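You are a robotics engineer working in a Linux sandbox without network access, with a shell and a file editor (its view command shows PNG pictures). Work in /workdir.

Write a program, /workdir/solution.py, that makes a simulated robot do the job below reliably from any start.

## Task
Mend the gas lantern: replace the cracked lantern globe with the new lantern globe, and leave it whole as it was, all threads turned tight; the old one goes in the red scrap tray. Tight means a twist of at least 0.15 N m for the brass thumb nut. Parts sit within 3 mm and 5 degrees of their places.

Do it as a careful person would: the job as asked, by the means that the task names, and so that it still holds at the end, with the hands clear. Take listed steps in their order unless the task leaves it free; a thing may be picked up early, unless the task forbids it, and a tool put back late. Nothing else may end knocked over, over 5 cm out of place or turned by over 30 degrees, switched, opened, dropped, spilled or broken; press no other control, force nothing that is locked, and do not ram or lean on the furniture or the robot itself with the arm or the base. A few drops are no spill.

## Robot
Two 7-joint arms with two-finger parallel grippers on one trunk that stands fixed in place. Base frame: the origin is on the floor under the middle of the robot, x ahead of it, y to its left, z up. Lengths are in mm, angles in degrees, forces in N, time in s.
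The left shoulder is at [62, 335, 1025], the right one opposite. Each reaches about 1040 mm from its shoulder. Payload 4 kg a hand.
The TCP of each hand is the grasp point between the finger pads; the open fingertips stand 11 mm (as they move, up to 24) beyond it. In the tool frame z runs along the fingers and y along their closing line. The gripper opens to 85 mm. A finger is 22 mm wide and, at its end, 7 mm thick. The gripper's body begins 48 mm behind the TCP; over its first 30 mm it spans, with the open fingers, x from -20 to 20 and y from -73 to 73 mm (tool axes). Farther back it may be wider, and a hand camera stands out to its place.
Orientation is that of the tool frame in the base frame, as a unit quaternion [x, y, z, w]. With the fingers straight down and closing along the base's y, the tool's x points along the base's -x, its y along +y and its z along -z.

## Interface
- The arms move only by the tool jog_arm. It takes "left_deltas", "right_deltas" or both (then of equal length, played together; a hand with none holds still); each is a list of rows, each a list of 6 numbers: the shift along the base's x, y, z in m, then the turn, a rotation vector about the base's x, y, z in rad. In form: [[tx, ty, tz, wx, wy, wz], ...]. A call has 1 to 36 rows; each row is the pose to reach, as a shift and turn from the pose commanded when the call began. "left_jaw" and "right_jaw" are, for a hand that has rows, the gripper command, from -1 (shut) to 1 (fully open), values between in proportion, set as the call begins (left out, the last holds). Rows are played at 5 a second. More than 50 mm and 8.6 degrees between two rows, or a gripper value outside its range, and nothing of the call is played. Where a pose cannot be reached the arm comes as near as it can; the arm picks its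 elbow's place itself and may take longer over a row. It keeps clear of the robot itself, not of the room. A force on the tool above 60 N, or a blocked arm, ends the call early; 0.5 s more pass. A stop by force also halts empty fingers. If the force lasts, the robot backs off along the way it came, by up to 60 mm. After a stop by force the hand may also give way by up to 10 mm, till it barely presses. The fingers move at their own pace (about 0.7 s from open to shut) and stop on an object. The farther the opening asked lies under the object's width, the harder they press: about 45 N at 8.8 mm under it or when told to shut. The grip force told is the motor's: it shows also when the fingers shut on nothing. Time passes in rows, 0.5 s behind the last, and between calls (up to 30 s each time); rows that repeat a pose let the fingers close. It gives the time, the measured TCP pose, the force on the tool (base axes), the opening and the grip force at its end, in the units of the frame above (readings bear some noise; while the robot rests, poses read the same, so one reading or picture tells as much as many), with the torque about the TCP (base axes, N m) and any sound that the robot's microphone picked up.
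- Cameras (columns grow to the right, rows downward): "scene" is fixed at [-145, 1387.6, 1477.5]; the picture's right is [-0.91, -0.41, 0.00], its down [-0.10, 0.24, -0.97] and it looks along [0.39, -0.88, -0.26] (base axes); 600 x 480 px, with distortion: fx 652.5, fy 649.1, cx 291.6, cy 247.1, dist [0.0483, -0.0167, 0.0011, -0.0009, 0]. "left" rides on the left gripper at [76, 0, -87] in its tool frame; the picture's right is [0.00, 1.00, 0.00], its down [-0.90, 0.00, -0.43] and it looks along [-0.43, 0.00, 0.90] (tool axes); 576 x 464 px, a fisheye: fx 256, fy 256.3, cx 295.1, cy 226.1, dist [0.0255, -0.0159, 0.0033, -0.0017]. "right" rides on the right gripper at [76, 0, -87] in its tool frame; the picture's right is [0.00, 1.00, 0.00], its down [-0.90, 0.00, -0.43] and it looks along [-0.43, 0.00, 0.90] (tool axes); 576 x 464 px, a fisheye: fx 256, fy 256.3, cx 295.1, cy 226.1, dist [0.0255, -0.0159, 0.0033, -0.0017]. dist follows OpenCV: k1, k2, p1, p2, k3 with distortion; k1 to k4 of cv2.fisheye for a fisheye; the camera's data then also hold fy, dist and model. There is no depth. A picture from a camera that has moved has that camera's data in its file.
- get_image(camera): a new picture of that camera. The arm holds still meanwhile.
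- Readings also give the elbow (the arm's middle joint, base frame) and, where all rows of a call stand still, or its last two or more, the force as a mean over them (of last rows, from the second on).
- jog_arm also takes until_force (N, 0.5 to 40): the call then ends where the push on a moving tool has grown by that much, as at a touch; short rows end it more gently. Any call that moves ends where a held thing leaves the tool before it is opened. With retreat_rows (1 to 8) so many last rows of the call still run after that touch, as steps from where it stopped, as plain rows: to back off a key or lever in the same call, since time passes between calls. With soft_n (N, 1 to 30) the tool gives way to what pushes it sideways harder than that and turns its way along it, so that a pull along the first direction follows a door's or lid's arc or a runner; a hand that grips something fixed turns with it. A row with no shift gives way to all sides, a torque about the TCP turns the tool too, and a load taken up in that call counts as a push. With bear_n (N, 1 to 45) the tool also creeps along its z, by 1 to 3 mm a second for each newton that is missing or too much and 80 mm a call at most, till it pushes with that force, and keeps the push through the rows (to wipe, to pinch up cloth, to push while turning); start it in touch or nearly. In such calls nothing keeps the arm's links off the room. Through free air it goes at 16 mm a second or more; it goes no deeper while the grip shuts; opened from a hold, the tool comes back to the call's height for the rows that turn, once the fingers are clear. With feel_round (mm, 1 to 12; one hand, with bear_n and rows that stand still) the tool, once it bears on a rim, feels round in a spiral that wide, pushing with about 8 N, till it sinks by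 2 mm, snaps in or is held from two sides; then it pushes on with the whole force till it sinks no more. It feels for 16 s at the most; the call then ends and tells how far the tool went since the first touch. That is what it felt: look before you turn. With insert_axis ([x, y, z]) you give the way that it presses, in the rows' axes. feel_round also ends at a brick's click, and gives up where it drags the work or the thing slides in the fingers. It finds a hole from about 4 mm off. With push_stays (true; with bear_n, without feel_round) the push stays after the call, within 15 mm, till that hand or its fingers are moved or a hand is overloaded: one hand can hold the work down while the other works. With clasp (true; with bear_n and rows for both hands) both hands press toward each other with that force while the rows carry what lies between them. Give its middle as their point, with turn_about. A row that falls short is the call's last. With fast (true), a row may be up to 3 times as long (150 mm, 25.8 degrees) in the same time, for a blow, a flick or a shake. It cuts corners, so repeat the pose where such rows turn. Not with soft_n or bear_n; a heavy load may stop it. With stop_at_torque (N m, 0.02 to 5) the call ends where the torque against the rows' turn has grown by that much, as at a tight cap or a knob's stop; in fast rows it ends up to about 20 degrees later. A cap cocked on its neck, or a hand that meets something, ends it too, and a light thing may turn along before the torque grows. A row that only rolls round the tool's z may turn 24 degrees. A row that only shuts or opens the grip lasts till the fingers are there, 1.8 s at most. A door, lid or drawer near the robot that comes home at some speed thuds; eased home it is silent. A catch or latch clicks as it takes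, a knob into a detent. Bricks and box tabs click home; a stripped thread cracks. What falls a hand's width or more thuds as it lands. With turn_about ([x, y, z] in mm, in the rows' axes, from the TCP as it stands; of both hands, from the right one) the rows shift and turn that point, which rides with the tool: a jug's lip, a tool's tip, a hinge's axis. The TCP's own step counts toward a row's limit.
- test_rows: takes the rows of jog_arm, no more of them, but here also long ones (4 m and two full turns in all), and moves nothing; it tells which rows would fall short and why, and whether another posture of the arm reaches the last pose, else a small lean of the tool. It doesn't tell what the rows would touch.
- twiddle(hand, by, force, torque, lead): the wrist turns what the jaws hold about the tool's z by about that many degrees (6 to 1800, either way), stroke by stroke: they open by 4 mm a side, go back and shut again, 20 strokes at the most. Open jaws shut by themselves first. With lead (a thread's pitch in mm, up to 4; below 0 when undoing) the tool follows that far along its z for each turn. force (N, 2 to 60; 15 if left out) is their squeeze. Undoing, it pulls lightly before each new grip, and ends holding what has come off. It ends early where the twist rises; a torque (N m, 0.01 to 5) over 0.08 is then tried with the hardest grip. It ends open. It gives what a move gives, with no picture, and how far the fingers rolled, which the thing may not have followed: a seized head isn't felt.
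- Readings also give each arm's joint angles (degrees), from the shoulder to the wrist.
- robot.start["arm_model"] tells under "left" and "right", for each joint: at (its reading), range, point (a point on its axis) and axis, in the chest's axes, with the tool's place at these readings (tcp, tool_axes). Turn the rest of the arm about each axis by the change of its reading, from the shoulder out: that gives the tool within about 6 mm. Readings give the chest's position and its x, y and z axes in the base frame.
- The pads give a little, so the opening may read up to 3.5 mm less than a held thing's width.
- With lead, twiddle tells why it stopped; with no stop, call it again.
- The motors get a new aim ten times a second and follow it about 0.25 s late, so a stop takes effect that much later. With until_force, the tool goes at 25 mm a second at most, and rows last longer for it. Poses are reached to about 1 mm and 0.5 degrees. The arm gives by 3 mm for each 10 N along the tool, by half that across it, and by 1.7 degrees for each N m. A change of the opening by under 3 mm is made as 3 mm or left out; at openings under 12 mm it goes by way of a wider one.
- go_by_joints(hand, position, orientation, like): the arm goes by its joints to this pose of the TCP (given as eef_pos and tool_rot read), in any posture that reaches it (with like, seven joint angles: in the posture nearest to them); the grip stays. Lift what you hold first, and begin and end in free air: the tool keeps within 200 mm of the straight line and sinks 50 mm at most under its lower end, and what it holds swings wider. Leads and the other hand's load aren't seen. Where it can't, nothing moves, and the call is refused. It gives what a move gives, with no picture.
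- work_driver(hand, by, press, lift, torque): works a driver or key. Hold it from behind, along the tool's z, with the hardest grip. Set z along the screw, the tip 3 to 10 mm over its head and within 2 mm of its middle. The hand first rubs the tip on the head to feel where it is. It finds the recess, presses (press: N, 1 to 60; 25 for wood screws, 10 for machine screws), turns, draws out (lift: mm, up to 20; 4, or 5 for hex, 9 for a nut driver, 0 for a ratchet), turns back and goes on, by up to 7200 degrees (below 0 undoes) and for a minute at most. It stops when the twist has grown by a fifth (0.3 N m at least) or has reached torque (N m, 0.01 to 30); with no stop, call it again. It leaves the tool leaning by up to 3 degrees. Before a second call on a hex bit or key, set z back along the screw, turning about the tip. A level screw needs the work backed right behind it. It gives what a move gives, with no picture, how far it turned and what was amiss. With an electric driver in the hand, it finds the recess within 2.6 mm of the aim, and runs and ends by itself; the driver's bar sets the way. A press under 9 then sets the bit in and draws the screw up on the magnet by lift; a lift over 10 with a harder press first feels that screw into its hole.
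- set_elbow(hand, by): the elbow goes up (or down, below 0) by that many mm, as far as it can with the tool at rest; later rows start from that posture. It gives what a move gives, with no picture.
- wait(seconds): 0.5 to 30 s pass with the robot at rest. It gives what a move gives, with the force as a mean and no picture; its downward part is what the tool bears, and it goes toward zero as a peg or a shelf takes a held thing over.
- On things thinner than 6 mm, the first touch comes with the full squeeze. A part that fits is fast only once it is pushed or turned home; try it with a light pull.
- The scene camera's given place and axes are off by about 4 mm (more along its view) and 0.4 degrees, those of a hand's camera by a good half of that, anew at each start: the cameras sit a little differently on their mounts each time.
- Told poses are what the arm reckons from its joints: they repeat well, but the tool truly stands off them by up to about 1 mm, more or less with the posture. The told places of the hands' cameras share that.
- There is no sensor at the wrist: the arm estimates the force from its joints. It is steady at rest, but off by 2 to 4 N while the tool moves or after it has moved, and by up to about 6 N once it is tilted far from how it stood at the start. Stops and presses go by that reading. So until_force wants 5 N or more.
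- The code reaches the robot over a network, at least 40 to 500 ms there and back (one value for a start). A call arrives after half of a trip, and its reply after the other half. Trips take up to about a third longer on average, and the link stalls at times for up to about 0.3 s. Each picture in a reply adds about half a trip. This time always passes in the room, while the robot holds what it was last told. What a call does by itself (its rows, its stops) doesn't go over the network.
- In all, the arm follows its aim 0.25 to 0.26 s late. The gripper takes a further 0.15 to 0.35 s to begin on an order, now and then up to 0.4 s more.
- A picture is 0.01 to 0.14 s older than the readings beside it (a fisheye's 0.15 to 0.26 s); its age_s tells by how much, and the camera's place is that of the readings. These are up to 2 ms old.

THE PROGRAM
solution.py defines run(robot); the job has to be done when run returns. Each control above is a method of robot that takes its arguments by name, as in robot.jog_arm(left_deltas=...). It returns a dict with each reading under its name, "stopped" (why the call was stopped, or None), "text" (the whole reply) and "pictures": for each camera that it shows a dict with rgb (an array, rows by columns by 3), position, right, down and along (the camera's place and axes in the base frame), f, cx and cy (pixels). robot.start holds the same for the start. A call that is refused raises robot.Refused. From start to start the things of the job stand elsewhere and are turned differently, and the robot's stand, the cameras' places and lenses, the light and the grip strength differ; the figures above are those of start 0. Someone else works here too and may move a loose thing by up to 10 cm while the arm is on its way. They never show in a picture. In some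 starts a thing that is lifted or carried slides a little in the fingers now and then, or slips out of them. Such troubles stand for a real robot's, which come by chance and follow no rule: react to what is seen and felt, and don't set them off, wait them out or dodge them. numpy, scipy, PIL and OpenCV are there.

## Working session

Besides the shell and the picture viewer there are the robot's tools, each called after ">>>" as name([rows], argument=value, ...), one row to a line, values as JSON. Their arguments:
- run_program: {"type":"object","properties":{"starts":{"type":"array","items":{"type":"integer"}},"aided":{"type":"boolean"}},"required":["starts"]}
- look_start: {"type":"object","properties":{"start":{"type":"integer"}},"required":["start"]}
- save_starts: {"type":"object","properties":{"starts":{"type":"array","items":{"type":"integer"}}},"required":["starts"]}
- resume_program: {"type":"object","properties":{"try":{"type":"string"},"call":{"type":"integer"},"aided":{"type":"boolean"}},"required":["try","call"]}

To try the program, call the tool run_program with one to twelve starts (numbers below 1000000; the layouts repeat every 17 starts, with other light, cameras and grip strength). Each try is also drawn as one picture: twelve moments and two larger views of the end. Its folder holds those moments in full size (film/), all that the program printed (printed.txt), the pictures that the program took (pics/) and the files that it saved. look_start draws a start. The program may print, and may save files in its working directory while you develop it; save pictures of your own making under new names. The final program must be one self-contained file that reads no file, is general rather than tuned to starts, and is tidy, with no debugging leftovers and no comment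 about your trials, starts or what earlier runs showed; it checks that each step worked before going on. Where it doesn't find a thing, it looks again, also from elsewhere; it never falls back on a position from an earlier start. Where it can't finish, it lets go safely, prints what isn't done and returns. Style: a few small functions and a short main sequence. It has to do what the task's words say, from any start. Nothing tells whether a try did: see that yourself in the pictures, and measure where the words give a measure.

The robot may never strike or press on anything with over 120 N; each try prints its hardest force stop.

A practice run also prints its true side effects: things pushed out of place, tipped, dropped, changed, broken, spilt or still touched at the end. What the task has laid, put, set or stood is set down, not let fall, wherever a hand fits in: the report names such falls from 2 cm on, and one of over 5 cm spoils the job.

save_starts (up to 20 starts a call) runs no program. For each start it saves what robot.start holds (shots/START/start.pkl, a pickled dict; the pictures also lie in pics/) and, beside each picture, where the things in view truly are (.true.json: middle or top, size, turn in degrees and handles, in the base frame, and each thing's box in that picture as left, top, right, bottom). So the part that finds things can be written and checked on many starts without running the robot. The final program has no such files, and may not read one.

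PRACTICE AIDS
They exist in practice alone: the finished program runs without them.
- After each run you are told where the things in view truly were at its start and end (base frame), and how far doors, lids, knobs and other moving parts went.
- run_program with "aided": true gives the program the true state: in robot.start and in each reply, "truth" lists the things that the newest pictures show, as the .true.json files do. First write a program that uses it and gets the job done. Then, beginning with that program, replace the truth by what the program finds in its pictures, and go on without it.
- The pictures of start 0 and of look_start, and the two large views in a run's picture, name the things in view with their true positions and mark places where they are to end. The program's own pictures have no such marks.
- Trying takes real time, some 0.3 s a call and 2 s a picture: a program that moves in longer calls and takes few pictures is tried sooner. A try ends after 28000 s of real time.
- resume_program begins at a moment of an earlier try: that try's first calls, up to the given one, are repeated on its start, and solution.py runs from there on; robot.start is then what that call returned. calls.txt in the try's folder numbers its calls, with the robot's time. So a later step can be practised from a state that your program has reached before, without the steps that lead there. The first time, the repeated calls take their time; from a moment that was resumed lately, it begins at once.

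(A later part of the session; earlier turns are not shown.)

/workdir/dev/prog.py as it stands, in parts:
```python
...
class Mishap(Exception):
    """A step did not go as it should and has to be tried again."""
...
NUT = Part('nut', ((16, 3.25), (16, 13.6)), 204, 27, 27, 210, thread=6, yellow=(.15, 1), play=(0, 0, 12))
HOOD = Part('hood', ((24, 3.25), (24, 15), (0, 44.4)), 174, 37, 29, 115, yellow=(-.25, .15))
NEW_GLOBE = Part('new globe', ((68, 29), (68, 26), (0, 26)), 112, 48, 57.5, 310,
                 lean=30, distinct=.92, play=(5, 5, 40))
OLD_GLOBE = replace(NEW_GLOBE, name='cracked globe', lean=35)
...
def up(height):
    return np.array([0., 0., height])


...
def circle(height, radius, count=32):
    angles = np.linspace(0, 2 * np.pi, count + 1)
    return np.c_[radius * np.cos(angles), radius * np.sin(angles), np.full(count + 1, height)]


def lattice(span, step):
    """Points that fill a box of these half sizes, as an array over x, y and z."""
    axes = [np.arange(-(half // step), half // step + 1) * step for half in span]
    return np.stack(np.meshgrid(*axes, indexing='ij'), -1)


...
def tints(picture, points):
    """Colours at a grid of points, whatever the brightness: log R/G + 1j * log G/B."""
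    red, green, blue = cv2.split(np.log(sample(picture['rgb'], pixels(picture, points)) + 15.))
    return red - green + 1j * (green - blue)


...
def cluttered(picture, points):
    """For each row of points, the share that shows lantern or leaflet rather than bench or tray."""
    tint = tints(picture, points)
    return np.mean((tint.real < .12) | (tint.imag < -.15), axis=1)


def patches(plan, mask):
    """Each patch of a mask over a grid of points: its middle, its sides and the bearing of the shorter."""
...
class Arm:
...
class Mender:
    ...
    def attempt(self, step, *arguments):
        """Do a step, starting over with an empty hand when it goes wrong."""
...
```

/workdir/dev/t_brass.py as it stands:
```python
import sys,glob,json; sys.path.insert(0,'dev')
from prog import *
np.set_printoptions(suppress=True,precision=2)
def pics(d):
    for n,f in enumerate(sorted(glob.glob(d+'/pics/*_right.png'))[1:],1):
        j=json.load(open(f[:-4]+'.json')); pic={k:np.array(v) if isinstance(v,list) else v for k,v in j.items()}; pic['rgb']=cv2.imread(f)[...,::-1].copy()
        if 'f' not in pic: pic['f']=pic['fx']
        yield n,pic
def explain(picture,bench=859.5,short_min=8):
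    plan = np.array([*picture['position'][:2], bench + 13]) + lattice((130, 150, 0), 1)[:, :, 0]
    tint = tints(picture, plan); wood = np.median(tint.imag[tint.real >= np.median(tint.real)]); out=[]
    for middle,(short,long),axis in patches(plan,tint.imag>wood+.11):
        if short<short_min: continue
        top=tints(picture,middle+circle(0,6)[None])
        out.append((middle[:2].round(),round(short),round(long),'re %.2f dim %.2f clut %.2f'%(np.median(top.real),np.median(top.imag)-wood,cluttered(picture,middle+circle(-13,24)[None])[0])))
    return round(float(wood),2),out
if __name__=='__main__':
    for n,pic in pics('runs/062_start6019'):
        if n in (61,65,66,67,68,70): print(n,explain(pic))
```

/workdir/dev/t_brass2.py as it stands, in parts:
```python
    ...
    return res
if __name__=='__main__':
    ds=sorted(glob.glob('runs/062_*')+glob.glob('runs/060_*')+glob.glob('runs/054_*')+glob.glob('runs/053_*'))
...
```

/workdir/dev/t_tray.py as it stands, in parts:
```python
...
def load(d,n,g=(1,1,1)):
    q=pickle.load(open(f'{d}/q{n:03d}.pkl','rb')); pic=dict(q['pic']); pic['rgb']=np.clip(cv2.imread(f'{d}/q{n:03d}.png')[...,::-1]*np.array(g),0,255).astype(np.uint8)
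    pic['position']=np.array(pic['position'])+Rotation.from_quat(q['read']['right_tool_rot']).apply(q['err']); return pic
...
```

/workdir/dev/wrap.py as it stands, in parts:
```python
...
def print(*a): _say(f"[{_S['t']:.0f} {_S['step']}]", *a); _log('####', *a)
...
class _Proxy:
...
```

>>> run_program(starts=[7010,7007,6,9067], aided=true)

```text
start 7010: the program ran to its end; ended at 724 s after 350 calls; force stops 0; side effects: none; picture: runs/069_start7010/film.png
truly, at the start (base frame, mm): new lantern globe middle [560.0, -248.0, 894.0], turned -122.0 degrees; lantern hood middle [555.0, -100.0, 1046.0], turned -90.0 degrees; brass thumb nut middle [555.0, -100.0, 1066.0], turned -90.0 degrees; cracked lantern globe middle [555.0, -100.0, 1006.0], turned -90.0 degrees; red scrap tray top [617.0, 120.0, 864.0], turned -127.0 degrees; purple gas lantern middle [555.0, -100.0, 964.0], turned -90.0 degrees; lantern leaflet middle [733.0, -233.0, 993.0], turned -88.0 degrees
truly, at the end (base frame, mm): new lantern globe middle [556.0, -100.0, 1006.0], turned -128.0 degrees; lantern hood middle [555.0, -101.0, 1046.0], turned -95.0 degrees; brass thumb nut middle [555.0, -100.0, 1066.0], turned 67.0 degrees; cracked lantern globe middle [614.0, 123.0, 898.0], turned -101.0 degrees; red scrap tray top [617.0, 120.0, 864.0], turned -127.0 degrees; purple gas lantern middle [555.0, -100.0, 964.0], turned -90.0 degrees; lantern leaflet middle [733.0, -233.0, 993.0], turned -88.0 degrees
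truly, parts that move: roti press handle turns from 0 (shut) to 80 (open) degrees: -0 at the start, -0 to -0 on the way, -0 at the end; pressure lamp air pump slides from 0 (shut) to 35 (open) mm: -0 at the start, -0 to -0 on the way, -0 at the end; pressure lamp spark button slides from 0 (shut) to 4 (open) mm: -0 at the start, -0 to -0 on the way, -0 at the end; coconut press plate slides from 0 (shut) to 122 (open) mm: 0 at the start, 0 to 0 on the way, 0 at the end; coconut press screw wheel turns from 0 (shut) to 360 (open) degrees: 0 at the start, 0 to 0 on the way, 0 at the end; pressure lamp fuel valve turns from 0 (shut) to 120 (open) degrees: 0 at the start, 0 to 0 on the way, 0 at the end
[421 seat new globe] SLIDE [  3.1   2.6 -10.3]
[724 withdraw ] cam [-1.   1.  -0.6] bench 861.0 pics 67 margins [(0.16, 'cracked globe', 36), (0.17, 'new globe', 47)] cpu 19

start 7007: the program ran to its end; ended at 772 s after 347 calls; force stops 0; side effects: none; picture: runs/069_start7007/film.png
truly, at the start (base frame, mm): new lantern globe middle [474.0, -146.0, 894.0], turned 155.0 degrees; lantern hood middle [505.0, 0.0, 1046.0], turned -90.0 degrees; brass thumb nut middle [505.0, 0.0, 1066.0], turned -90.0 degrees; cracked lantern globe middle [505.0, 0.0, 1006.0], turned -90.0 degrees; red scrap tray top [566.0, 223.0, 864.0], turned -107.0 degrees; purple gas lantern middle [505.0, 0.0, 964.0], turned -90.0 degrees; lantern leaflet middle [694.0, -130.0, 993.0], turned -90.0 degrees; red scrap tray middle [566.0, 223.0, 872.0], turned -107.0 degrees
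truly, at the end (base frame, mm): new lantern globe middle [504.0, -1.0, 1006.0], turned 154.0 degrees; lantern hood middle [505.0, -1.0, 1046.0], turned -91.0 degrees; brass thumb nut middle [505.0, 0.0, 1066.0], turned 73.0 degrees; cracked lantern globe middle [561.0, 222.0, 898.0], turned -85.0 degrees; red scrap tray top [566.0, 223.0, 864.0], turned -107.0 degrees; purple gas lantern middle [505.0, 0.0, 964.0], turned -91.0 degrees; lantern leaflet middle [694.0, -130.0, 993.0], turned -90.0 degrees; red scrap tray middle [566.0, 223.0, 872.0], turned -107.0 degrees
truly, parts that move: roti press handle turns from 0 (shut) to 80 (open) degrees: -0 at the start, -0 to -0 on the way, -0 at the end; pressure lamp air pump slides from 0 (shut) to 35 (open) mm: -0 at the start, -0 to -0 on the way, -0 at the end; pressure lamp spark button slides from 0 (shut) to 4 (open) mm: -0 at the start, -0 to -0 on the way, -0 at the end; pressure lamp fuel valve turns from 0 (shut) to 120 (open) degrees: 0 at the start, 0 to 0 on the way, 0 at the end; coconut press plate slides from 0 (shut) to 122 (open) mm: 0 at the start, 0 to 0 on the way, 0 at the end; coconut press screw wheel turns from 0 (shut) to 360 (open) degrees: 0 at the start, 0 to 0 on the way, 0 at the end
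[398 scrap cracked globe] SLIDE [ -1.5  -0.5 -34.2]
[771 withdraw ] cam [-1.8 -1.4  3. ] bench 860.0 pics 67 margins [(0.19, 'new globe', 47), (0.23, 'new globe', 25)] cpu 20

start 6: the program ran to its end; ended at 798 s after 351 calls; force stops 0; side effects: none; picture: runs/069_start6/film.png
truly, at the start (base frame, mm): new lantern globe middle [560.0, -248.0, 894.0], turned -122.0 degrees; lantern hood middle [555.0, -100.0, 1046.0], turned -90.0 degrees; brass thumb nut middle [555.0, -100.0, 1066.0], turned -90.0 degrees; cracked lantern globe middle [555.0, -100.0, 1006.0], turned -90.0 degrees; red scrap tray top [617.0, 120.0, 864.0], turned -127.0 degrees; purple gas lantern middle [555.0, -100.0, 964.0], turned -90.0 degrees; lantern leaflet middle [733.0, -234.0, 993.0], turned -88.0 degrees; red scrap tray middle [617.0, 120.0, 872.0], turned -127.0 degrees
truly, at the end (base frame, mm): new lantern globe middle [556.0, -100.0, 1006.0], turned -125.0 degrees; lantern hood middle [555.0, -101.0, 1046.0], turned -93.0 degrees; brass thumb nut middle [555.0, -100.0, 1066.0], turned 69.0 degrees; cracked lantern globe middle [613.0, 122.0, 898.0], turned -90.0 degrees; red scrap tray top [617.0, 120.0, 864.0], turned -127.0 degrees; purple gas lantern middle [555.0, -100.0, 964.0], turned -90.0 degrees; lantern leaflet middle [733.0, -234.0, 993.0], turned -88.0 degrees
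truly, parts that move: roti press handle turns from 0 (shut) to 80 (open) degrees: -0 at the start, -0 to -0 on the way, -0 at the end; pressure lamp air pump slides from 0 (shut) to 35 (open) mm: -0 at the start, -0 to -0 on the way, -0 at the end; pressure lamp spark button slides from 0 (shut) to 4 (open) mm: -0 at the start, -0 to -0 on the way, -0 at the end; coconut press plate slides from 0 (shut) to 122 (open) mm: 0 at the start, 0 to 0 on the way, 0 at the end; pressure lamp fuel valve turns from 0 (shut) to 120 (open) degrees: 0 at the start, 0 to 0 on the way, 0 at the end
[798 withdraw ] cam [ 0.8 -2.4  0. ] bench 860.7 pics 67 margins [(0.22, 'new globe', 47), (0.23, 'cracked globe', 36)] cpu 19

start 9067: the program ran to its end; ended at 882 s after 359 calls; force stops 0; side effects: none; picture: runs/069_start9067/film.png
truly, at the start (base frame, mm): new lantern globe middle [560.0, -248.0, 894.0], turned -122.0 degrees; lantern hood middle [555.0, -100.0, 1046.0], turned -90.0 degrees; brass thumb nut middle [555.0, -100.0, 1066.0], turned -90.0 degrees; cracked lantern globe middle [555.0, -100.0, 1006.0], turned -90.0 degrees; red scrap tray top [617.0, 120.0, 864.0], turned -127.0 degrees; purple gas lantern middle [555.0, -100.0, 964.0], turned -90.0 degrees; red scrap tray middle [617.0, 120.0, 872.0], turned -127.0 degrees
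truly, at the end (base frame, mm): new lantern globe middle [557.0, -101.0, 1006.0], turned -114.0 degrees; lantern hood middle [556.0, -100.0, 1046.0], turned -93.0 degrees; brass thumb nut middle [556.0, -99.0, 1066.0], turned 64.0 degrees; cracked lantern globe middle [615.0, 121.0, 898.0], turned -90.0 degrees; red scrap tray top [617.0, 120.0, 864.0], turned -127.0 degrees; purple gas lantern middle [556.0, -99.0, 964.0], turned -90.0 degrees; lantern leaflet middle [733.0, -234.0, 993.0], turned -88.0 degrees
truly, parts that move: roti press handle turns from 0 (shut) to 80 (open) degrees: -0 at the start, -0 to -0 on the way, -0 at the end; pressure lamp air pump slides from 0 (shut) to 35 (open) mm: -0 at the start, -0 to -0 on the way, -0 at the end; pressure lamp spark button slides from 0 (shut) to 4 (open) mm: -0 at the start, -0 to -0 on the way, -0 at the end; coconut press plate slides from 0 (shut) to 122 (open) mm: 0 at the start, 0 to 0 on the way, 0 at the end; coconut press screw wheel turns from 0 (shut) to 360 (open) degrees: 0 at the start, 0 to 0 on the way, 0 at the end; pressure lamp fuel valve turns from 0 (shut) to 120 (open) degrees: 0 at the start, 0 to 0 on the way, 0 at the end
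[477 seat new globe] Mishap: the new globe is no longer where it was.
[524 seat new globe] SLIDE [ -0.9  -1.  -18.9]
[882 withdraw ] cam [ 1.9 -0.7  0.5] bench 860.0 pics 70 margins [(0.16, 'new globe', 42), (0.2, 'new globe', 50)] cpu 14
```

```bash
cd /workdir && for d in runs/069_*; do echo $d reach: $(grep -c "out of reach" $d/log.txt) guard-stops: $(grep "'until_force': 12" $d/log.txt | grep -c STOP); grep -B1 "'like'" $d/log.txt | sed "s/ F \[[^]]*\]//; s/{'hand.*//" | cut -c1-110; done
awk 'NR>=138 && NR<=172 {printf "%s:%s:%s  ", $1,$2,substr($4,1,3)} END {print ""}' runs/064_start7007/calls.txt
python3 - <<'EOF'
# call number of each logged picture
import glob
for s in ('7007','7010'):
    calls=[int(l.split()[0]) for l in open(f'/workdir/runs/064_start{s}/calls.txt') if 'get_image' in l]
    pics=[f[-13:-10] for f in sorted(glob.glob(f'/workdir/runs/064_start{s}/pics/*_right.png'))[1:]]
    print(s, [(p,c) for p,c in zip(pics,calls) if 170<int(p)<236])
EOF
```

```text
runs/069_start6 reach: 2 guard-stops: 0
c56 116.4 r [ 396.2 -203.8 1181.2] h21 l0 w 77.6 j [-26  14 -62  73  13 100 -12]   
c57 120.2 r [ 396.2 -203.7 1181.1] h21 l0 w 77.6 j [17  7 -4 74  0 99  0] 
runs/069_start7007 reach: 0 guard-stops: 0
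runs/069_start7010 reach: 2 guard-stops: 0
c4 16.0 r [ 374.4 -213.3 1179.4] h21 l-0 w 85.1 j [134  -6 109  80   6  98  -3]   
c5 21.9 r [ 374.3 -213.2 1180. ] h21 l-0 w 85.1 j [24  3  4 78  0 98  2] 
runs/069_start9067 reach: 2 guard-stops: 0
c4 16.7 r [ 386.4 -203.  1180. ] h22 l-0 w 85.2 j [72  7 59 78 -6 99  9]   
c5 20.6 r [ 386.5 -202.8 1179.7] h22 l-0 w 85.2 j [23  5  3 76  0 98  2] 
138:295.9:jog  139:298.0:jog  140:298.3:get  141:299.9:jog  142:301.9:jog  143:302.9:jog  144:304.5:jog  145:305.8:jog  146:307.2:jog  147:308.6:jog  148:310.9:jog  149:313.3:jog  150:317.7:jog  151:317.9:get  152:320.3:jog  153:320.6:get  154:323.4:jog  155:323.7:get  156:325.1:jog  157:325.3:get  158:327.1:jog  159:327.3:get  160:329.5:jog  161:329.8:get  162:332.6:jog  163:333.0:get  164:334.3:jog  165:334.6:get  166:337.4:jog  167:341.0:jog  168:345.6:jog  169:348.9:jog  170:350.6:jog  171:352.6:jog  172:355.0:jog  
7007 [('173', 140), ('185', 151), ('187', 153), ('189', 155), ('191', 157), ('193', 159), ('195', 161), ('197', 163), ('199', 165), ('213', 177), ('215', 179), ('217', 181), ('219', 183), ('221', 185), ('235', 197)]
7010 [('185', 151), ('189', 155), ('192', 158), ('195', 161), ('198', 164), ('203', 168), ('206', 171), ('221', 185), ('223', 187), ('225', 189), ('227', 191), ('230', 193), ('232', 195), ('235', 198)]
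```

```bash
cd /workdir && grep -h "out of reach" runs/069_start7010/log.txt | sed "s/ F \[[^]]*\]//" | cut -c1-250; cat > dev/exp19.py <<'EOF'

def run(robot):
    p = _Proxy(robot); m = Mender.__new__(Mender); _S['m'] = m
    m.robot = p; m.left, m.right = Arm(p, 'left'), Arm(p, 'right'); m.in_hand = np.zeros(3); m.blocked = []; m.touched = set()
    if m.left.position[1] > -50:
        m.camera_error = np.array([-1.8,-1.4,3.]); m.lantern = np.array([505.,0,860]); m.tray = np.array([566.,223,864])
        m.places = {NEW_GLOBE: np.array([505.,-310,860])}
    else:
        m.camera_error = np.array([-1.,1,-.6]); m.lantern = np.array([552.,-102,860.5]); m.tray = np.array([617.,120,864])
        m.places = {NEW_GLOBE: np.array([556.,-408,860.5])}
    m.places.update({part: m.lantern + up(part.seat) for part in (NUT, HOOD, OLD_GLOBE)})
    first = [m.left.position[1] > -50]
    def take_off_nut():
        if first[0]:
            first[0] = False; m.touched.add(NUT); raise Mishap('fallen')
        m.take_off_nut()
    for step in ((take_off_nut,), (m.park, HOOD), (m.scrap, OLD_GLOBE), (m.seat, NEW_GLOBE), (m.seat, HOOD), (m.screw_on_nut,), (m.withdraw,)):
        if not m.attempt(*step): print('FAILED'); break
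    print('end')
EOF
cat dev/prog.py dev/wrap.py dev/exp19.py > solution.py
```

```text
c195 383.2 r [ 615.5  122.4 1088.5] h-27 l35 w 78.1 j [ 54  63  29   2   7 104 -67]   right hand out of reach, approached as far as the arm can: row 6 (row 6: joint 4 at its end (1 is at the shoulder); short by 10.0 mm and 0.0 degrees)
c196 384.6 r [ 614.2  120.9 1097.7] h-26 l35 w 78.1 j [ 54  62  31   2   5 105 -66]   right hand out of reach, approached as far as the arm can: row 1 (row 1: joint 4 at its end (1 is at the shoulder); short by 11.0 mm and 0.0 degrees)
```

>>> resume_program(try="064_start7007", call=145, aided=true)

```text
start 7007: the program ran to its end; ended at 504 s after 139 calls; force stops 0; side effects: none; picture: runs/070_start7007/film.png
truly, at the start (base frame, mm): new lantern globe middle [474.0, -146.0, 894.0], turned 155.0 degrees; lantern hood middle [505.0, 0.0, 1046.0], turned -90.0 degrees; brass thumb nut middle [505.0, 0.0, 1066.0], turned -90.0 degrees; cracked lantern globe middle [505.0, 0.0, 1006.0], turned -90.0 degrees; red scrap tray top [566.0, 223.0, 864.0], turned -107.0 degrees; purple gas lantern middle [505.0, 0.0, 964.0], turned -90.0 degrees; lantern leaflet middle [694.0, -130.0, 993.0], turned -90.0 degrees; red scrap tray middle [566.0, 223.0, 872.0], turned -107.0 degrees
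truly, at the end (base frame, mm): new lantern globe middle [554.0, -202.0, 894.0], turned 160.0 degrees; lantern hood middle [505.0, 1.0, 1046.0], turned -90.0 degrees; cracked lantern globe middle [505.0, 1.0, 1006.0], turned -90.0 degrees; red scrap tray top [566.0, 223.0, 864.0], turned -107.0 degrees; lantern leaflet middle [694.0, -130.0, 993.0], turned -90.0 degrees; purple gas lantern middle [505.0, 0.0, 964.0], turned -90.0 degrees; pressure lamp middle [467.0, -601.0, 1051.0], turned 0.0 degrees; pressure lamp air pump middle [555.0, -595.0, 1024.0], slid to -0.0 (shut 0.0, open 35.0); pressure lamp spark button middle [386.0, -616.0, 944.0], slid to -0.0 (shut 0.0, open 4.0); pressure lamp fuel valve middle [450.0, -656.0, 970.0], turned to 0.0 degrees (shut 0.0, open 120.0); roti press handle middle [840.0, -90.0, 1017.0], turned to -0.0 degrees (shut 0.0, open 80.0); red scrap tray middle [566.0, 223.0, 872.0], turned -107.0 degrees
truly, parts that move: roti press handle turns from 0 (shut) to 80 (open) degrees: -0 at the start, -0 to -0 on the way, -0 at the end; pressure lamp air pump slides from 0 (shut) to 35 (open) mm: -0 at the start, -0 to -0 on the way, -0 at the end; pressure lamp spark button slides from 0 (shut) to 4 (open) mm: -0 at the start, -0 to -0 on the way, -0 at the end; pressure lamp fuel valve turns from 0 (shut) to 120 (open) degrees: 0 at the start, 0 to 0 on the way, 0 at the end; coconut press plate slides from 0 (shut) to 122 (open) mm: 0 at the start, 0 to 0 on the way, 0 at the end; coconut press screw wheel turns from 0 (shut) to 360 (open) degrees: 0 at the start, 0 to 0 on the way, 0 at the end
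[306 take_off_nut ] Mishap: fallen.
[336 take_off_nut ] Mishap: the nut was not found.
[361 take_off_nut ] Mishap: the nut was not found.
[386 take_off_nut ] Mishap: the nut was not found.
[412 take_off_nut ] Mishap: the nut was not found.
[504 take_off_nut ] Mishap: the right arm was stopped.
[504 take_off_nut ] FAILED
[504 take_off_nut ] end
```

>>> resume_program(try="064_start7010", call=185, aided=true)

```text
start 7010: the program ran to its end; ended at 1024 s after 335 calls; force stops 0; side effects: none; picture: runs/071_start7010/film.png
truly, at the start (base frame, mm): new lantern globe middle [560.0, -248.0, 894.0], turned -122.0 degrees; lantern hood middle [555.0, -100.0, 1046.0], turned -90.0 degrees; brass thumb nut middle [555.0, -100.0, 1066.0], turned -90.0 degrees; cracked lantern globe middle [555.0, -100.0, 1006.0], turned -90.0 degrees; red scrap tray top [617.0, 120.0, 864.0], turned -127.0 degrees; purple gas lantern middle [555.0, -100.0, 964.0], turned -90.0 degrees; lantern leaflet middle [733.0, -233.0, 993.0], turned -88.0 degrees
truly, at the end (base frame, mm): new lantern globe middle [554.0, -104.0, 1006.0], turned -123.0 degrees; lantern hood middle [554.0, -103.0, 1046.0], turned -93.0 degrees; brass thumb nut middle [554.0, -103.0, 1066.0], turned 71.0 degrees; cracked lantern globe middle [615.0, 120.0, 898.0], turned -91.0 degrees; red scrap tray top [617.0, 120.0, 864.0], turned -127.0 degrees; purple gas lantern middle [554.0, -103.0, 964.0], turned -91.0 degrees; lantern leaflet middle [733.0, -233.0, 993.0], turned -88.0 degrees
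truly, parts that move: roti press handle turns from 0 (shut) to 80 (open) degrees: -0 at the start, -0 to -0 on the way, -0 at the end; pressure lamp air pump slides from 0 (shut) to 35 (open) mm: -0 at the start, -0 to -0 on the way, -0 at the end; pressure lamp spark button slides from 0 (shut) to 4 (open) mm: -0 at the start, -0 to -0 on the way, -0 at the end; coconut press plate slides from 0 (shut) to 122 (open) mm: 0 at the start, 0 to 0 on the way, 0 at the end; coconut press screw wheel turns from 0 (shut) to 360 (open) degrees: 0 at the start, 0 to 0 on the way, 0 at the end; pressure lamp fuel valve turns from 0 (shut) to 120 (open) degrees: 0 at the start, 0 to 0 on the way, 0 at the end
[669 screw_on_nut ] TCP [  -0.4 -113.   146. ]
[669 screw_on_nut ] Mishap: the nut slipped out.
[1024 withdraw ] end
```

```bash
cd /workdir && cat > dev/t_rec.py <<'EOF'
import sys,glob,pickle; sys.path.insert(0,'dev')
from prog import *
from t_brass import explain
d=sys.argv[1]
for f in sorted(glob.glob(d+'/q*.pkl'))[int(sys.argv[2]):int(sys.argv[3])]:
    q=pickle.load(open(f,'rb')); pic=dict(q['pic']); pic['rgb']=cv2.imread(f[:-4]+'.png')[...,::-1].copy(); pic['position']=np.array(pic['position']); t=q['truth']
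    n,g=t.get('brass thumb nut'),t.get('new lantern globe')
    print(f[-7:-4],pic['position'].round(),'nut',n and (n['centre'],n['tilt']),'globe',g and g['centre'],explain(pic,860,10))
EOF
python3 dev/t_rec.py runs/070_start7007 0 9 | cut -c1-330; python3 dev/t_rec.py runs/070_start7007 34 60 | cut -c1-300; tail -42 runs/070_start7007/log.txt | grep -v "^    top" | sed "s/ F \[[^]]*\]//; s/ j \[[^]]*\]//" | cut -c1-170; echo; grep -v "^    top\|^c\|  pic" runs/071_start7010/log.txt | head -20 | cut -c1-150
```

```text
001 [ 505.    0. 1216.] nut ([477.0, -295.0, 868.0], 180) globe [512.0, -329.0, 894.0] (0.29, [])
002 [ 506.   -1. 1216.] nut ([477.0, -295.0, 868.0], 180) globe [512.0, -329.0, 894.0] (0.29, [])
003 [ 436.   -4. 1216.] nut ([477.0, -295.0, 868.0], 180) globe [512.0, -329.0, 894.0] (0.24, [(array([ 391., -127.]), 26, 60, 're 0.37 dim 0.14 clut 0.00'), (array([312., -96.]), 13, 18, 're 0.59 dim 0.12 clut 0.00')])
004 [ 506.  108. 1216.] nut ([477.0, -295.0, 868.0], 180) globe [512.0, -329.0, 894.0] (0.24, [(array([424., 207.]), 26, 57, 're 0.30 dim 0.12 clut 0.00')])
005 [ 506. -114. 1216.] nut ([477.0, -295.0, 868.0], 180) globe [512.0, -329.0, 894.0] (0.28, [(array([ 401., -254.]), 13, 20, 're 0.42 dim 0.15 clut 0.00')])
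006 [ 506.  219. 1243.] nut ([477.0, -295.0, 868.0], 180) globe [512.0, -329.0, 894.0] (0.18, [(array([628., 101.]), 17, 30, 're 0.33 dim 0.13 clut 0.21'), (array([572.,  99.]), 17, 21, 're 0.31 dim 0.12 clut 0.00'), (array([472., 219.]), 139, 300, 're 0.28 dim 0.12 clut 0.00')])
007 [ 486. -222. 1217.] nut ([477.0, -295.0, 868.0], 180) globe [512.0, -329.0, 894.0] (0.28, [(array([ 479., -297.]), 28, 29, 're 0.15 dim 0.16 clut 0.00'), (array([ 393., -314.]), 23, 51, 're 0.43 dim 0.18 clut 0.00'), (array([ 418., -348.]), 10, 124, 're 0.28 dim 0.05 clut 0.00')])
008 [ 477. -296. 1216.] nut ([477.0, -295.0, 868.0], 180) globe [512.0, -329.0, 894.0] (0.29, [(array([ 480., -298.]), 25, 26, 're 0.15 dim 0.15 clut 0.00'), (array([ 393., -334.]), 17, 26, 're 0.40 dim 0.11 clut 0.00')])
009 [ 507. -321. 1216.] nut ([477.0, -295.0, 868.0], 180) globe [512.0, -329.0, 894.0] (0.3, [(array([ 481., -298.]), 24, 26, 're 0.16 dim 0.14 clut 0.00')])
035 [ 479. -296. 1216.] nut ([477.0, -295.0, 868.0], 180) globe [512.0, -329.0, 894.0] (0.29, [(array([ 480., -298.]), 25, 27, 're 0.15 dim 0.15 clut 0.00'), (array([ 394., -339.]), 16, 34, 're 0.38 dim 0.11 clut 0.00')])
036 [ 508. -322. 1216.] nut ([477.0, -295.0, 868.0], 180) globe [512.0, -329.0, 894.0] (0.31, [(array([ 480., -298.]), 25, 25, 're 0.16 dim 0.14 clut 0.00')])
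037 [ 506.   -0. 1216.] nut ([477.0, -295.0, 868.0], 180) globe [512.0, -329.0, 894.0] (0.29, [])
038 [ 506.   -3. 1216.] nut ([477.0, -295.0, 868.0], 180) globe [512.0, -329.0, 894.0] (0.28, [])
039 [ 437.   -2. 1217.] nut ([477.0, -295.0, 868.0], 180) globe [512.0, -329.0, 894.0] (0.24, [(array([ 388., -133.]), 28, 44, 're 0.38 dim 0.13 clut 0.00')])
040 [ 507.  108. 1215.] nut ([477.0, -295.0, 868.0], 180) globe [512.0, -329.0, 894.0] (0.24, [(array([428., 207.]), 28, 59, 're 0.29 dim 0.11 clut 0.00')])
041 [ 508. -113. 1216.] nut ([477.0, -295.0, 868.0], 180) globe [512.0, -329.0, 894.0] (0.28, [(array([ 402., -256.]), 11, 15, 're 0.37 dim 0.14 clut 0.00')])
042 [ 507.  219. 1242.] nut ([477.0, -295.0, 868.0], 180) globe [512.0, -329.0, 894.0] (0.18, [(array([628., 107.]), 18, 41, 're 0.37 dim 0.12 clut 0.18'), (array([565., 364.]), 10, 14, 're 0.32 dim 0.11 clut 0.00'), (array([570., 106.]), 25, 28, 're 0.32 dim 0.12 clut 0.00'), (array([533., 338.]), 
043 [ 488. -223. 1217.] nut ([477.0, -295.0, 868.0], 180) globe [512.0, -329.0, 894.0] (0.28, [(array([ 481., -297.]), 28, 30, 're 0.15 dim 0.16 clut 0.00'), (array([ 395., -313.]), 23, 48, 're 0.42 dim 0.16 clut 0.00'), (array([ 363., -317.]), 11, 11, 're 0.35 dim 0.11 clut 0.00')])
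044 [ 480. -295. 1216.] nut ([477.0, -295.0, 868.0], 180) globe [512.0, -329.0, 894.0] (0.29, [(array([ 480., -298.]), 25, 26, 're 0.16 dim 0.15 clut 0.00'), (array([ 395., -338.]), 15, 33, 're 0.41 dim 0.14 clut 0.00')])
045 [ 497. -221. 1216.] nut ([477.0, -295.0, 868.0], 180) globe [512.0, -329.0, 894.0] (0.28, [(array([ 480., -297.]), 28, 29, 're 0.16 dim 0.16 clut 0.00'), (array([ 391., -309.]), 29, 33, 're 0.40 dim 0.12 clut 0.00'), (array([ 419., -346.]), 13, 103, 're 0.29 dim 0.06 clut 0.00')])
046 [ 506. -313. 1216.] nut ([477.0, -295.0, 868.0], 180) globe [512.0, -329.0, 894.0] (0.3, [(array([ 480., -298.]), 24, 25, 're 0.15 dim 0.14 clut 0.00')])
047 [ 536. -340. 1062.] nut ([477.0, -295.0, 868.0], 180) globe [512.0, -329.0, 894.0] (0.31, [(array([ 658., -242.]), 15, 31, 're 0.19 dim 0.13 clut 0.76'), (array([ 473., -291.]), 11, 25, 're 0.18 dim 0.13 clut 0.03')])
048 [ 534. -339. 1023.] nut ([477.0, -295.0, 868.0], 180) globe [512.0, -329.0, 894.0] (0.31, [])
049 [ 576. -212. 1044.] nut ([477.0, -295.0, 868.0], 180) globe [553.0, -202.0, 915.0] (0.24, [(array([ 655., -292.]), 27, 39, 're 0.20 dim 0.19 clut 0.82'), (array([ 484., -308.]), 11, 49, 're 0.22 dim 0.07 clut 0.36'), (array([ 524., -344.]), 35, 155, 're 0.31 dim 0.09 clut 0.00')])
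050 [ 497. -223. 1215.] nut ([477.0, -295.0, 868.0], 180) globe [554.0, -202.0, 894.0] (0.28, [(array([ 480., -298.]), 28, 30, 're 0.15 dim 0.15 clut 0.00'), (array([ 390., -311.]), 30, 34, 're 0.44 dim 0.16 clut 0.00'), (array([ 492., -347.]), 13, 250, 're 0.28 dim 0.01 clut 0.00')])
051 [ 478. -295. 1217.] nut ([477.0, -295.0, 868.0], 180) globe [554.0, -202.0, 894.0] (0.29, [(array([ 481., -298.]), 27, 27, 're 0.16 dim 0.15 clut 0.00'), (array([ 395., -339.]), 13, 30, 're 0.40 dim 0.11 clut 0.00')])
052 [ 508. -322. 1216.] nut ([477.0, -295.0, 868.0], 180) globe [554.0, -202.0, 894.0] (0.3, [(array([ 481., -298.]), 26, 27, 're 0.15 dim 0.15 clut 0.00')])
053 [ 480. -298. 1217.] nut ([477.0, -295.0, 868.0], 180) globe [554.0, -202.0, 894.0] (0.29, [(array([ 481., -298.]), 25, 26, 're 0.15 dim 0.14 clut 0.00'), (array([ 395., -339.]), 14, 31, 're 0.39 dim 0.09 clut 0.00')])
054 [ 488. -222. 1216.] nut ([477.0, -295.0, 868.0], 180) globe [554.0, -202.0, 894.0] (0.28, [(array([ 481., -297.]), 30, 30, 're 0.15 dim 0.15 clut 0.00'), (array([ 393., -312.]), 26, 48, 're 0.41 dim 0.15 clut 0.00'), (array([ 488., -347.]), 11, 260, 're 0.27 dim 0.01 clut 0.00')])
055 [ 478. -297. 1216.] nut ([477.0, -295.0, 868.0], 180) globe [554.0, -202.0, 894.0] (0.29, [(array([ 480., -298.]), 26, 27, 're 0.15 dim 0.15 clut 0.00'), (array([ 394., -339.]), 15, 34, 're 0.38 dim 0.12 clut 0.00')])
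c106 448.8 r [ 514.3 -331.1  947.6] h-22 l30 w 78.0 {'until_force': 12}  
  pic 47 call 107
    sight new globe (12, 12, 0) [ 513.9 -330.3  860. ] 1.09 err [ 1.9 -1.3  0. ] tilt 0 age 0
c108 450.3 r [ 513.6 -330.4  947.7] h-22 l30 w 78.0   
c109 454.0 r [ 514.1 -330.4  907.8] h-22 l30 w 78.0 {'until_force': 6}  
c110 456.1 r [ 513.9 -330.2  908.1] h-22 l30 w 58.0   
  pic 48 call 111
    gauge new globe [-0.4 -0.1  0. ] True
c112 457.9 r [ 514.2 -329.8  912.2] h-22 l30 w 58.0   
c113 459.9 r [ 513.7 -330.2  930. ] h-22 l30 w 58.0 {'until_force': 6}  
c114 461.1 r [ 513.4 -330.3  946.7] h-22 l30 w 58.0   
c115 463.0 r [ 555.3 -203.2  929.8] h-22 l30 w 58.0   
  pic 49 call 116
    gauge new globe [ 0.4 -0.2 -1. ] True
c117 467.5 r [ 555.9 -203.2  908.2] h-22 l30 w 58.0 {'until_force': 6} STOP 
c118 468.8 r [ 555.6 -203.4  908.2] h-22 l30 w 58.0 {'until_force': 6} STOP 
    lower new globe [  48. -202.    0.] 1.1 signed -1.1
c119 470.5 r [ 555.7 -203.3  908.2] h-22 l30 w 77.5   
c120 472.8 r [ 555.4 -203.9 1128.4] h-22 l30 w 77.5   
c121 475.7 r [ 347.7 -100.7 1180.3] h40 l-0 w 77.5   
c122 477.4 r [ 423.5 -242.  1127.3] h14 l-0 w 85.3   
  pic 50 call 123
    sight new globe (130, 150, 0) [ 555.2 -203.6  860. ] 1.05 err [ 1.2 -1.6  0. ] tilt 0 age 0
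c124 479.7 r [ 402.2 -302.6 1128.1] h6 l0 w 85.3   
  pic 51 call 125
c126 481.3 r [ 431.6 -324.4 1127.5] h2 l-0 w 85.3   
  pic 52 call 127
c128 482.7 r [ 403.6 -303.9 1128.7] h5 l0 w 85.3   
  pic 53 call 129
c130 484.3 r [ 413.9 -241.1 1128.1] h15 l0 w 85.3   
  pic 54 call 131
c132 486.0 r [ 402.3 -303.6 1127.3] h5 l0 w 85.3   
  pic 55 call 133
c134 489.1 r [ 478.  -295.2 1129. ] h59 l32 w 47.3   
c135 492.7 r [ 478.  -295.6  989.3] h59 l32 w 47.3   
c136 500.3 r [ 473.9 -303.6  888.4] h59 l32 w 47.3 {'until_force': 6}  
c137 501.9 r [ 473.9 -303.7  888.3] h59 l32 w 27.3   
c138 503.2 r [ 473.  -303.6  909.8] h59 l32 w 20.3   
c139 503.9 r [ 473.4 -301.1  909.7] h59 l32 w 0.0  STOP stopped in row 1 (right hand): the held thing left the tool; the commanded pose is now the measured one
#### Mishap: the right arm was stopped.
#### FAILED
#### end

== take_off_nut 
    sight nut (5, 5, 6) [ 555.  -101.9 1064.9] 1.36 err [1.  0.1 0.9] tilt 0 age 0
    sight nut (5, 5, 6) [ 555.7 -101.8 1065. ] 1.36 err [0.7 0.2 1. ] tilt 0 age 0
    sight nut (12, 12, 0) [ 554.8 -101.7 1065. ] 1.21 err [-0.2  0.3  1. ] tilt 0 age 0
    sight new globe (130, 150, 0) [ 556.9 -409.   860.5] 0.96 err [ 0.9 -1.   0.5] tilt 0 age 0
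    sight nut (5, 5, 6) [ 555.7 -101.8 1064.3] 1.37 err [0.7 0.2 0.3] tilt 0 age 0
    sight nut (12, 12, 0) [ 554.6 -101.  1064.3] 1.21 err [-0.4  1.   0.3] tilt 0 age 0
    gauge nut [-0.5  0.6  0. ] True
    gauge nut [ 0.1 -0.2 -0.7] True
    lower nut [   0.  -209.7    0. ] 0.7 signed -0.7
== park hood
    sight new globe (130, 150, 0) [ 557.4 -407.9  860.5] 0.94 err [1.4 0.1 0.5] tilt 0 age 0
    sight nut (130, 150, 0) [ 556.6 -312.3  860.5] 1.42 err [1.6 0.7 0.5] tilt 0 age 0
    sight hood (5, 5, 0) [ 554.8 -102.1 1034.5] 0.95 err [ 0.8 -0.1  0.5] tilt 0 age 0
    sight hood (12, 12, 0) [ 553.7 -102.1 1034.5] 0.92 err [-0.3 -0.1  0.5] tilt 0 age 0
    gauge hood [0.3 1.9 0. ] True
    gauge hood [-0.3 -1.1  1.3] True
    lower hood [   0.6 -119.8    0. ] 0.7 signed 0.7
== scrap cracked globe
    sight cracked globe (5, 5, 0) [ 555.5 -101.2  972.5] 1.09 err [0.5 0.8 0.5] tilt 0 age 0
```

```bash
cd /workdir && cat > dev/t_brass3.py <<'EOF'
import sys,glob,pickle; sys.path.insert(0,'dev')
from prog import *
from multiprocessing import Pool
def cands(picture,bench=860):
    plan = np.array([*picture['position'][:2], bench + 13]) + lattice((130, 150, 0), 1)[:, :, 0]
    tint = tints(picture, plan); t=tint[tint.real >= np.median(tint.real)]; wood=np.median(t.real)+1j*np.median(t.imag)
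    out={}
    g=(tint-wood).imag-(tint-wood).real; g2=(tint-wood).imag-.5*(tint-wood).real
    for name,mask in (('old',tint.imag>wood.imag+.11),('g',(g>.17)&(tint.imag>wood.imag)),('g2',g2>.13)):
        out[name]=[]
        for middle,(short,long),axis in patches(plan,mask):
            if not (short>10 and 18<long<42): continue
            top=tints(picture,middle+circle(0,6)[None])-wood
            out[name].append((middle[:2],short,long,axis,float(np.median(top.real)),float(np.median(top.imag)),float(cluttered(picture,middle+circle(-13,24)[None])[0]),wood.real))
    return out
def work(d):
    res=[]
    for f in sorted(glob.glob(d+'/q*.pkl')):
        try: q=pickle.load(open(f,'rb'))
        except Exception: continue
        if not isinstance(q,dict) or 'pic' not in q: continue
        pic=dict(q['pic']); pic['position']=np.array(pic['position']); n=q['truth'].get('brass thumb nut')
        if n is None or pic['position'][2]<1205 or 'at' not in n: continue
        im=cv2.imread(f[:-4]+'.png')
        if im is None: continue
        pic['rgb']=im[...,::-1].copy()
        res.append((f,pic['position'],np.array(n['centre']),n.get('tilt'),cands(pic)))
    return res
if __name__=='__main__':
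    ds=[d for d in sorted(glob.glob('runs/*')) if int(d[5:8])>=20 and glob.glob(d+'/q001.pkl')]
    with Pool(2) as p: res=sum(p.map(work,ds),[])
    pickle.dump(res,open('tmp/brass3.pkl','wb')); print(len(ds),len(res))
EOF
time python3 dev/t_brass3.py && cat > dev/t_brass4.py <<'EOF'
import pickle,numpy as np
np.set_printoptions(suppress=True,precision=2,linewidth=200)
res=pickle.load(open('tmp/brass3.pkl','rb'))
for name in ('old','g','g2'):
    T=[];F=[];miss=0;n=0
    for f,cam,nut,tilt,c in res:
        onb=nut[2]<900 and nut[2]>850
        near=onb and np.linalg.norm(cam[:2]-nut[:2])<25
        hit=False
        for m,s,l,ax,dr,di,cl,wr in c[name]:
            if cl>=.6 or not (s>12 and 23<l<35): continue
            if onb and np.linalg.norm(m-nut[:2])<14: T.append((dr,di,s,l,tilt,near)); hit=True
            elif nut[2]<900 or np.linalg.norm(cam[:2]-nut[:2])>0: F.append((dr,di,s,l,f,m,nut))
        if near: n+=1; miss+=not hit
    T=np.array(T,float); Fv=np.array([x[:4] for x in F])
    print(name,'near',n,'missed by size',miss,'true',len(T),'false',len(F))
    for k in (0,.5,1):
        print('  k',k,'true low',np.sort(T[:,1]-k*T[:,0])[[0,1,2,5,10,20]],'false high',np.sort(Fv[:,1]-k*Fv[:,0])[::-1][[0,1,2,5,10,20]] if len(Fv)>20 else np.sort(Fv[:,1]-k*Fv[:,0])[::-1])
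    N=T[T[:,5]>0]; side=abs(N[:,4]-90)<35
    print('  ratio side',np.sort(N[side,2]/N[side,3])[::-1][:8],' flat',np.sort(N[~side,2]/N[~side,3])[:8], side.sum(),(~side).sum())
    for x in sorted(F,key=lambda x:-(x[1]-x[0]))[:4]: print('   F',np.array(x[:4]),x[4][5:],x[5].round(),x[6])
EOF
python3 dev/t_brass4.py
```

```text
82 1959
old near 305 missed by size 11 true 580 false 314
  k 0 true low [0.14 0.14 0.14 0.15 0.15 0.15] false high [0.27 0.26 0.24 0.23 0.22 0.21]
  k 0.5 true low [0.2  0.2  0.21 0.21 0.22 0.23] false high [0.29 0.27 0.26 0.21 0.2  0.19]
  k 1 true low [0.22 0.27 0.28 0.28 0.29 0.3 ] false high [0.38 0.34 0.34 0.29 0.28 0.26]
  ratio side [0.8  0.78 0.72 0.69 0.69 0.68 0.68 0.68]  flat [0.78 0.83 0.86 0.87 0.87 0.87 0.88 0.88] 43 251
   F [-0.18  0.19 27.   29.  ] 071_start7010/q045.pkl [ 512. -238.] [ 554. -313.  890.]
   F [-0.14  0.2  27.   30.  ] 071_start7010/q042.pkl [ 512. -234.] [ 554. -313.  890.]
   F [-0.15  0.19 28.28 28.28] 071_start7010/q044.pkl [ 513. -239.] [ 554. -313.  890.]
   F [-0.15  0.18 27.58 28.99] 071_start7010/q043.pkl [ 514. -240.] [ 554. -313.  890.]
g near 305 missed by size 34 true 550 false 56
  k 0 true low [0.13 0.13 0.14 0.14 0.14 0.15] false high [0.24 0.2  0.19 0.13 0.12 0.11]
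  k 0.5 true low [0.2  0.2  0.21 0.21 0.22 0.22] false high [0.28 0.27 0.26 0.16 0.15 0.14]
  k 1 true low [0.27 0.27 0.28 0.28 0.29 0.3 ] false high [0.37 0.33 0.33 0.2  0.19 0.18]
  ratio side [0.75 0.75 0.75 0.75 0.75 0.75 0.74 0.74]  flat [0.8  0.82 0.88 0.88 0.88 0.89 0.92 0.93] 20 251
   F [-0.18  0.19 29.   30.  ] 071_start7010/q045.pkl [ 512. -238.] [ 554. -313.  890.]
   F [-0.14  0.2  28.   31.  ] 071_start7010/q042.pkl [ 512. -235.] [ 554. -313.  890.]
   F [-0.15  0.18 28.99 29.7 ] 071_start7010/q044.pkl [ 513. -239.] [ 554. -313.  890.]
   F [-0.15  0.18 28.99 29.7 ] 071_start7010/q043.pkl [ 514. -239.] [ 554. -313.  890.]
g2 near 305 missed by size 13 true 580 false 114
  k 0 true low [0.13 0.14 0.14 0.14 0.14 0.15] false high [0.27 0.26 0.26 0.25 0.24 0.24]
  k 0.5 true low [0.2  0.21 0.21 0.21 0.22 0.22] false high [0.28 0.27 0.26 0.24 0.16 0.15]
  k 1 true low [0.27 0.27 0.28 0.28 0.29 0.29] false high [0.38 0.33 0.33 0.27 0.2  0.19]
  ratio side [0.79 0.79 0.76 0.76 0.76 0.76 0.76 0.75]  flat [0.8  0.83 0.85 0.87 0.87 0.9  0.92 0.93] 41 251
   F [-0.18  0.19 29.07 29.52] 071_start7010/q045.pkl [ 513. -238.] [ 554. -313.  890.]
   F [-0.14  0.2  28.   31.  ] 071_start7010/q042.pkl [ 512. -235.] [ 554. -313.  890.]
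   F [-0.15  0.18 28.99 29.7 ] 071_start7010/q043.pkl [ 514. -239.] [ 554. -313.  890.]
   F [-0.15  0.18 28.99 28.99] 071_start7010/q044.pkl [ 513. -239.] [ 554. -313.  890.]
real	0m14.031s
user	0m22.329s
sys	0m3.382s
```

```bash
cd /workdir && python3 - <<'EOF'
import pickle,numpy as np
np.set_printoptions(suppress=True,precision=2,linewidth=200)
res=pickle.load(open('tmp/brass3.pkl','rb'))
F=[];T=[]
for f,cam,nut,tilt,c in res:
    for m,s,l,ax,dr,di,cl,wr in c['old']:
        if cl>=.6 or not (s>12 and 23<l<35): continue
        (T if 850<nut[2]<900 and np.linalg.norm(m-nut[:2])<14 else F).append((di-dr,dr,di,s,l,cl,wr,f[5:],m.round(),nut,cam.round()))
for x in sorted(F,key=lambda x:-x[0])[4:34]: print(np.array(x[:7]),*x[7:])
print('true'); 
for x in sorted(T,key=lambda x:x[0])[:4]: print(np.array(x[:7]),*x[7:])
EOF
```

```text
[ 0.3  -0.19  0.12 23.   25.    0.18  0.45] 022_start32/q012.pkl [550. -82.] [ 555.    0. 1066.] [ 432.   57. 1216.]
[ 0.29 -0.18  0.12 20.   34.    0.    0.49] 050_start2014/q013.pkl [724. 146.] [ 605. -100. 1066.] [ 604.   12. 1242.]
[ 0.29 -0.18  0.12 31.17 34.29  0.    0.48] 070_start7007/q015.pkl [574. 108.] [ 477. -295.  868.] [ 506.  220. 1243.]
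[ 0.29 -0.17  0.12 24.6  28.17  0.    0.49] 070_start7007/q042.pkl [570. 106.] [ 477. -295.  868.] [ 507.  219. 1242.]
[ 0.29 -0.17  0.12 25.22 32.74  0.    0.49] 070_start7007/q024.pkl [572. 104.] [ 477. -295.  868.] [ 506.  217. 1242.]
[ 0.28 -0.17  0.11 18.91 32.2   0.24  0.45] 033_start32/q012.pkl [554. -78.] [ 555.    0. 1066.] [ 434.   57. 1215.]
[ 0.28 -0.15  0.13 18.37 27.23  0.27  0.48] 070_start7007/q015.pkl [629.  99.] [ 477. -295.  868.] [ 506.  220. 1243.]
[ 0.28 -0.16  0.13 17.   30.    0.21  0.49] 070_start7007/q006.pkl [628. 101.] [ 477. -295.  868.] [ 506.  219. 1243.]
[ 0.28 -0.15  0.12 14.   27.    0.15  0.46] 043_start2004/q012.pkl [559. -85.] [ 555.    0. 1066.] [ 436.   51. 1216.]
[ 0.27 -0.16  0.11 15.04 27.51  0.    0.46] 039_start32/q062.pkl [660. 153.] [ 578. -200.  868.] [ 556.  111. 1242.]
[ 0.27 -0.15  0.12 17.85 23.28  0.27  0.45] 050_start2014/q044.pkl [729.  -6.] [ 604. -311.  868.] [ 603.   11. 1242.]
[ 0.27 -0.15  0.12 16.34 31.75  0.    0.46] 039_start32/q044.pkl [666. 236.] [ 578. -200.  868.] [ 557.  111. 1241.]
[ 0.27 -0.15  0.12 19.   29.    0.    0.45] 039_start32/q082.pkl [465.  80.] [ 578. -200.  868.] [ 555.  221. 1242.]
[ 0.27 -0.15  0.12 24.   25.    0.    0.46] 038_start32/q038.pkl [626. 247.] [ 565. -215.  868.] [ 556.  110. 1241.]
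[ 0.26 -0.15  0.11 23.   32.    0.    0.46] 039_start32/q018.pkl [625. 245.] [ 560. -220.  868.] [ 555.  111. 1242.]
[ 0.26 -0.15  0.11 20.   26.    0.    0.46] 039_start32/q071.pkl [626. 247.] [ 578. -200.  868.] [ 556.  110. 1242.]
[ 0.26 -0.15  0.11 24.   26.    0.    0.44] 039_start32/q064.pkl [463.  82.] [ 578. -200.  868.] [ 556.  220. 1240.]
[ 0.26 -0.15  0.12 18.86 24.96  0.    0.46] 039_start32/q053.pkl [627. 252.] [ 578. -200.  868.] [ 556.  112. 1241.]
[ 0.26 -0.15  0.11 12.19 30.36  0.09  0.45] 050_start2014/q044.pkl [671. -11.] [ 604. -311.  868.] [ 603.   11. 1242.]
[ 0.26 -0.14  0.12 20.52 23.1   0.    0.46] 039_start32/q081.pkl [626. 250.] [ 578. -200.  868.] [ 555.  110. 1243.]
[ 0.26 -0.14  0.12 21.   25.    0.15  0.44] 050_start2015/q041.pkl [674.   4.] [ 555. -311.  868.] [ 554.  122. 1241.]
[ 0.26 -0.13  0.13 18.   26.    0.21  0.45] 039_start32/q046.pkl [677. 101.] [ 578. -200.  868.] [ 556.  219. 1242.]
[ 0.26 -0.13  0.12 19.   34.    0.18  0.49] 070_start7007/q033.pkl [628. 103.] [ 477. -295.  868.] [ 507.  219. 1243.]
[ 0.26 -0.14  0.12 18.63 30.18  0.    0.45] 050_start2021/q036.pkl [464. -38.] [ 555. -210.  868.] [ 482.    3. 1217.]
[ 0.26 -0.15  0.11 25.   33.    0.    0.45] 039_start32/q046.pkl [465.  81.] [ 578. -200.  868.] [ 556.  219. 1242.]
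[ 0.25 -0.13  0.12 15.   26.    0.24  0.41] 038_start32/q037.pkl [577.  78.] [ 565. -215.  868.] [ 484.    0. 1216.]
[ 0.25 -0.13  0.12 18.21 25.67  0.18  0.45] 039_start32/q055.pkl [678. 101.] [ 578. -200.  868.] [ 556.  220. 1242.]
[ 0.25 -0.13  0.12 15.   27.    0.27  0.41] 039_start32/q017.pkl [576.  78.] [ 560. -220.  868.] [ 486.   -1. 1216.]
[ 0.25 -0.13  0.12 16.   26.    0.27  0.41] 039_start32/q079.pkl [576.  77.] [ 578. -200.  868.] [ 485.    1. 1216.]
[ 0.25 -0.13  0.11 18.   27.    0.24  0.41] 038_start32/q030.pkl [575.  78.] [ 565. -215.  868.] [ 485.    0. 1216.]
true
[ 0.22 -0.03  0.19 14.   25.    0.    0.29] 029_start13/q024.pkl [ 534. -126.] [ 534. -117.  868.] [ 495. -269. 1216.]
[ 0.27 -0.14  0.14 25.   25.    0.    0.29] 070_start7007/q036.pkl [ 480. -298.] [ 477. -295.  868.] [ 508. -322. 1216.]
[ 0.28 -0.14  0.14 24.   26.    0.    0.29] 070_start7007/q009.pkl [ 481. -298.] [ 477. -295.  868.] [ 507. -321. 1216.]
[ 0.28 -0.14  0.14 23.98 24.88  0.    0.29] 070_start7007/q046.pkl [ 480. -298.] [ 477. -295.  868.] [ 506. -313. 1216.]
```

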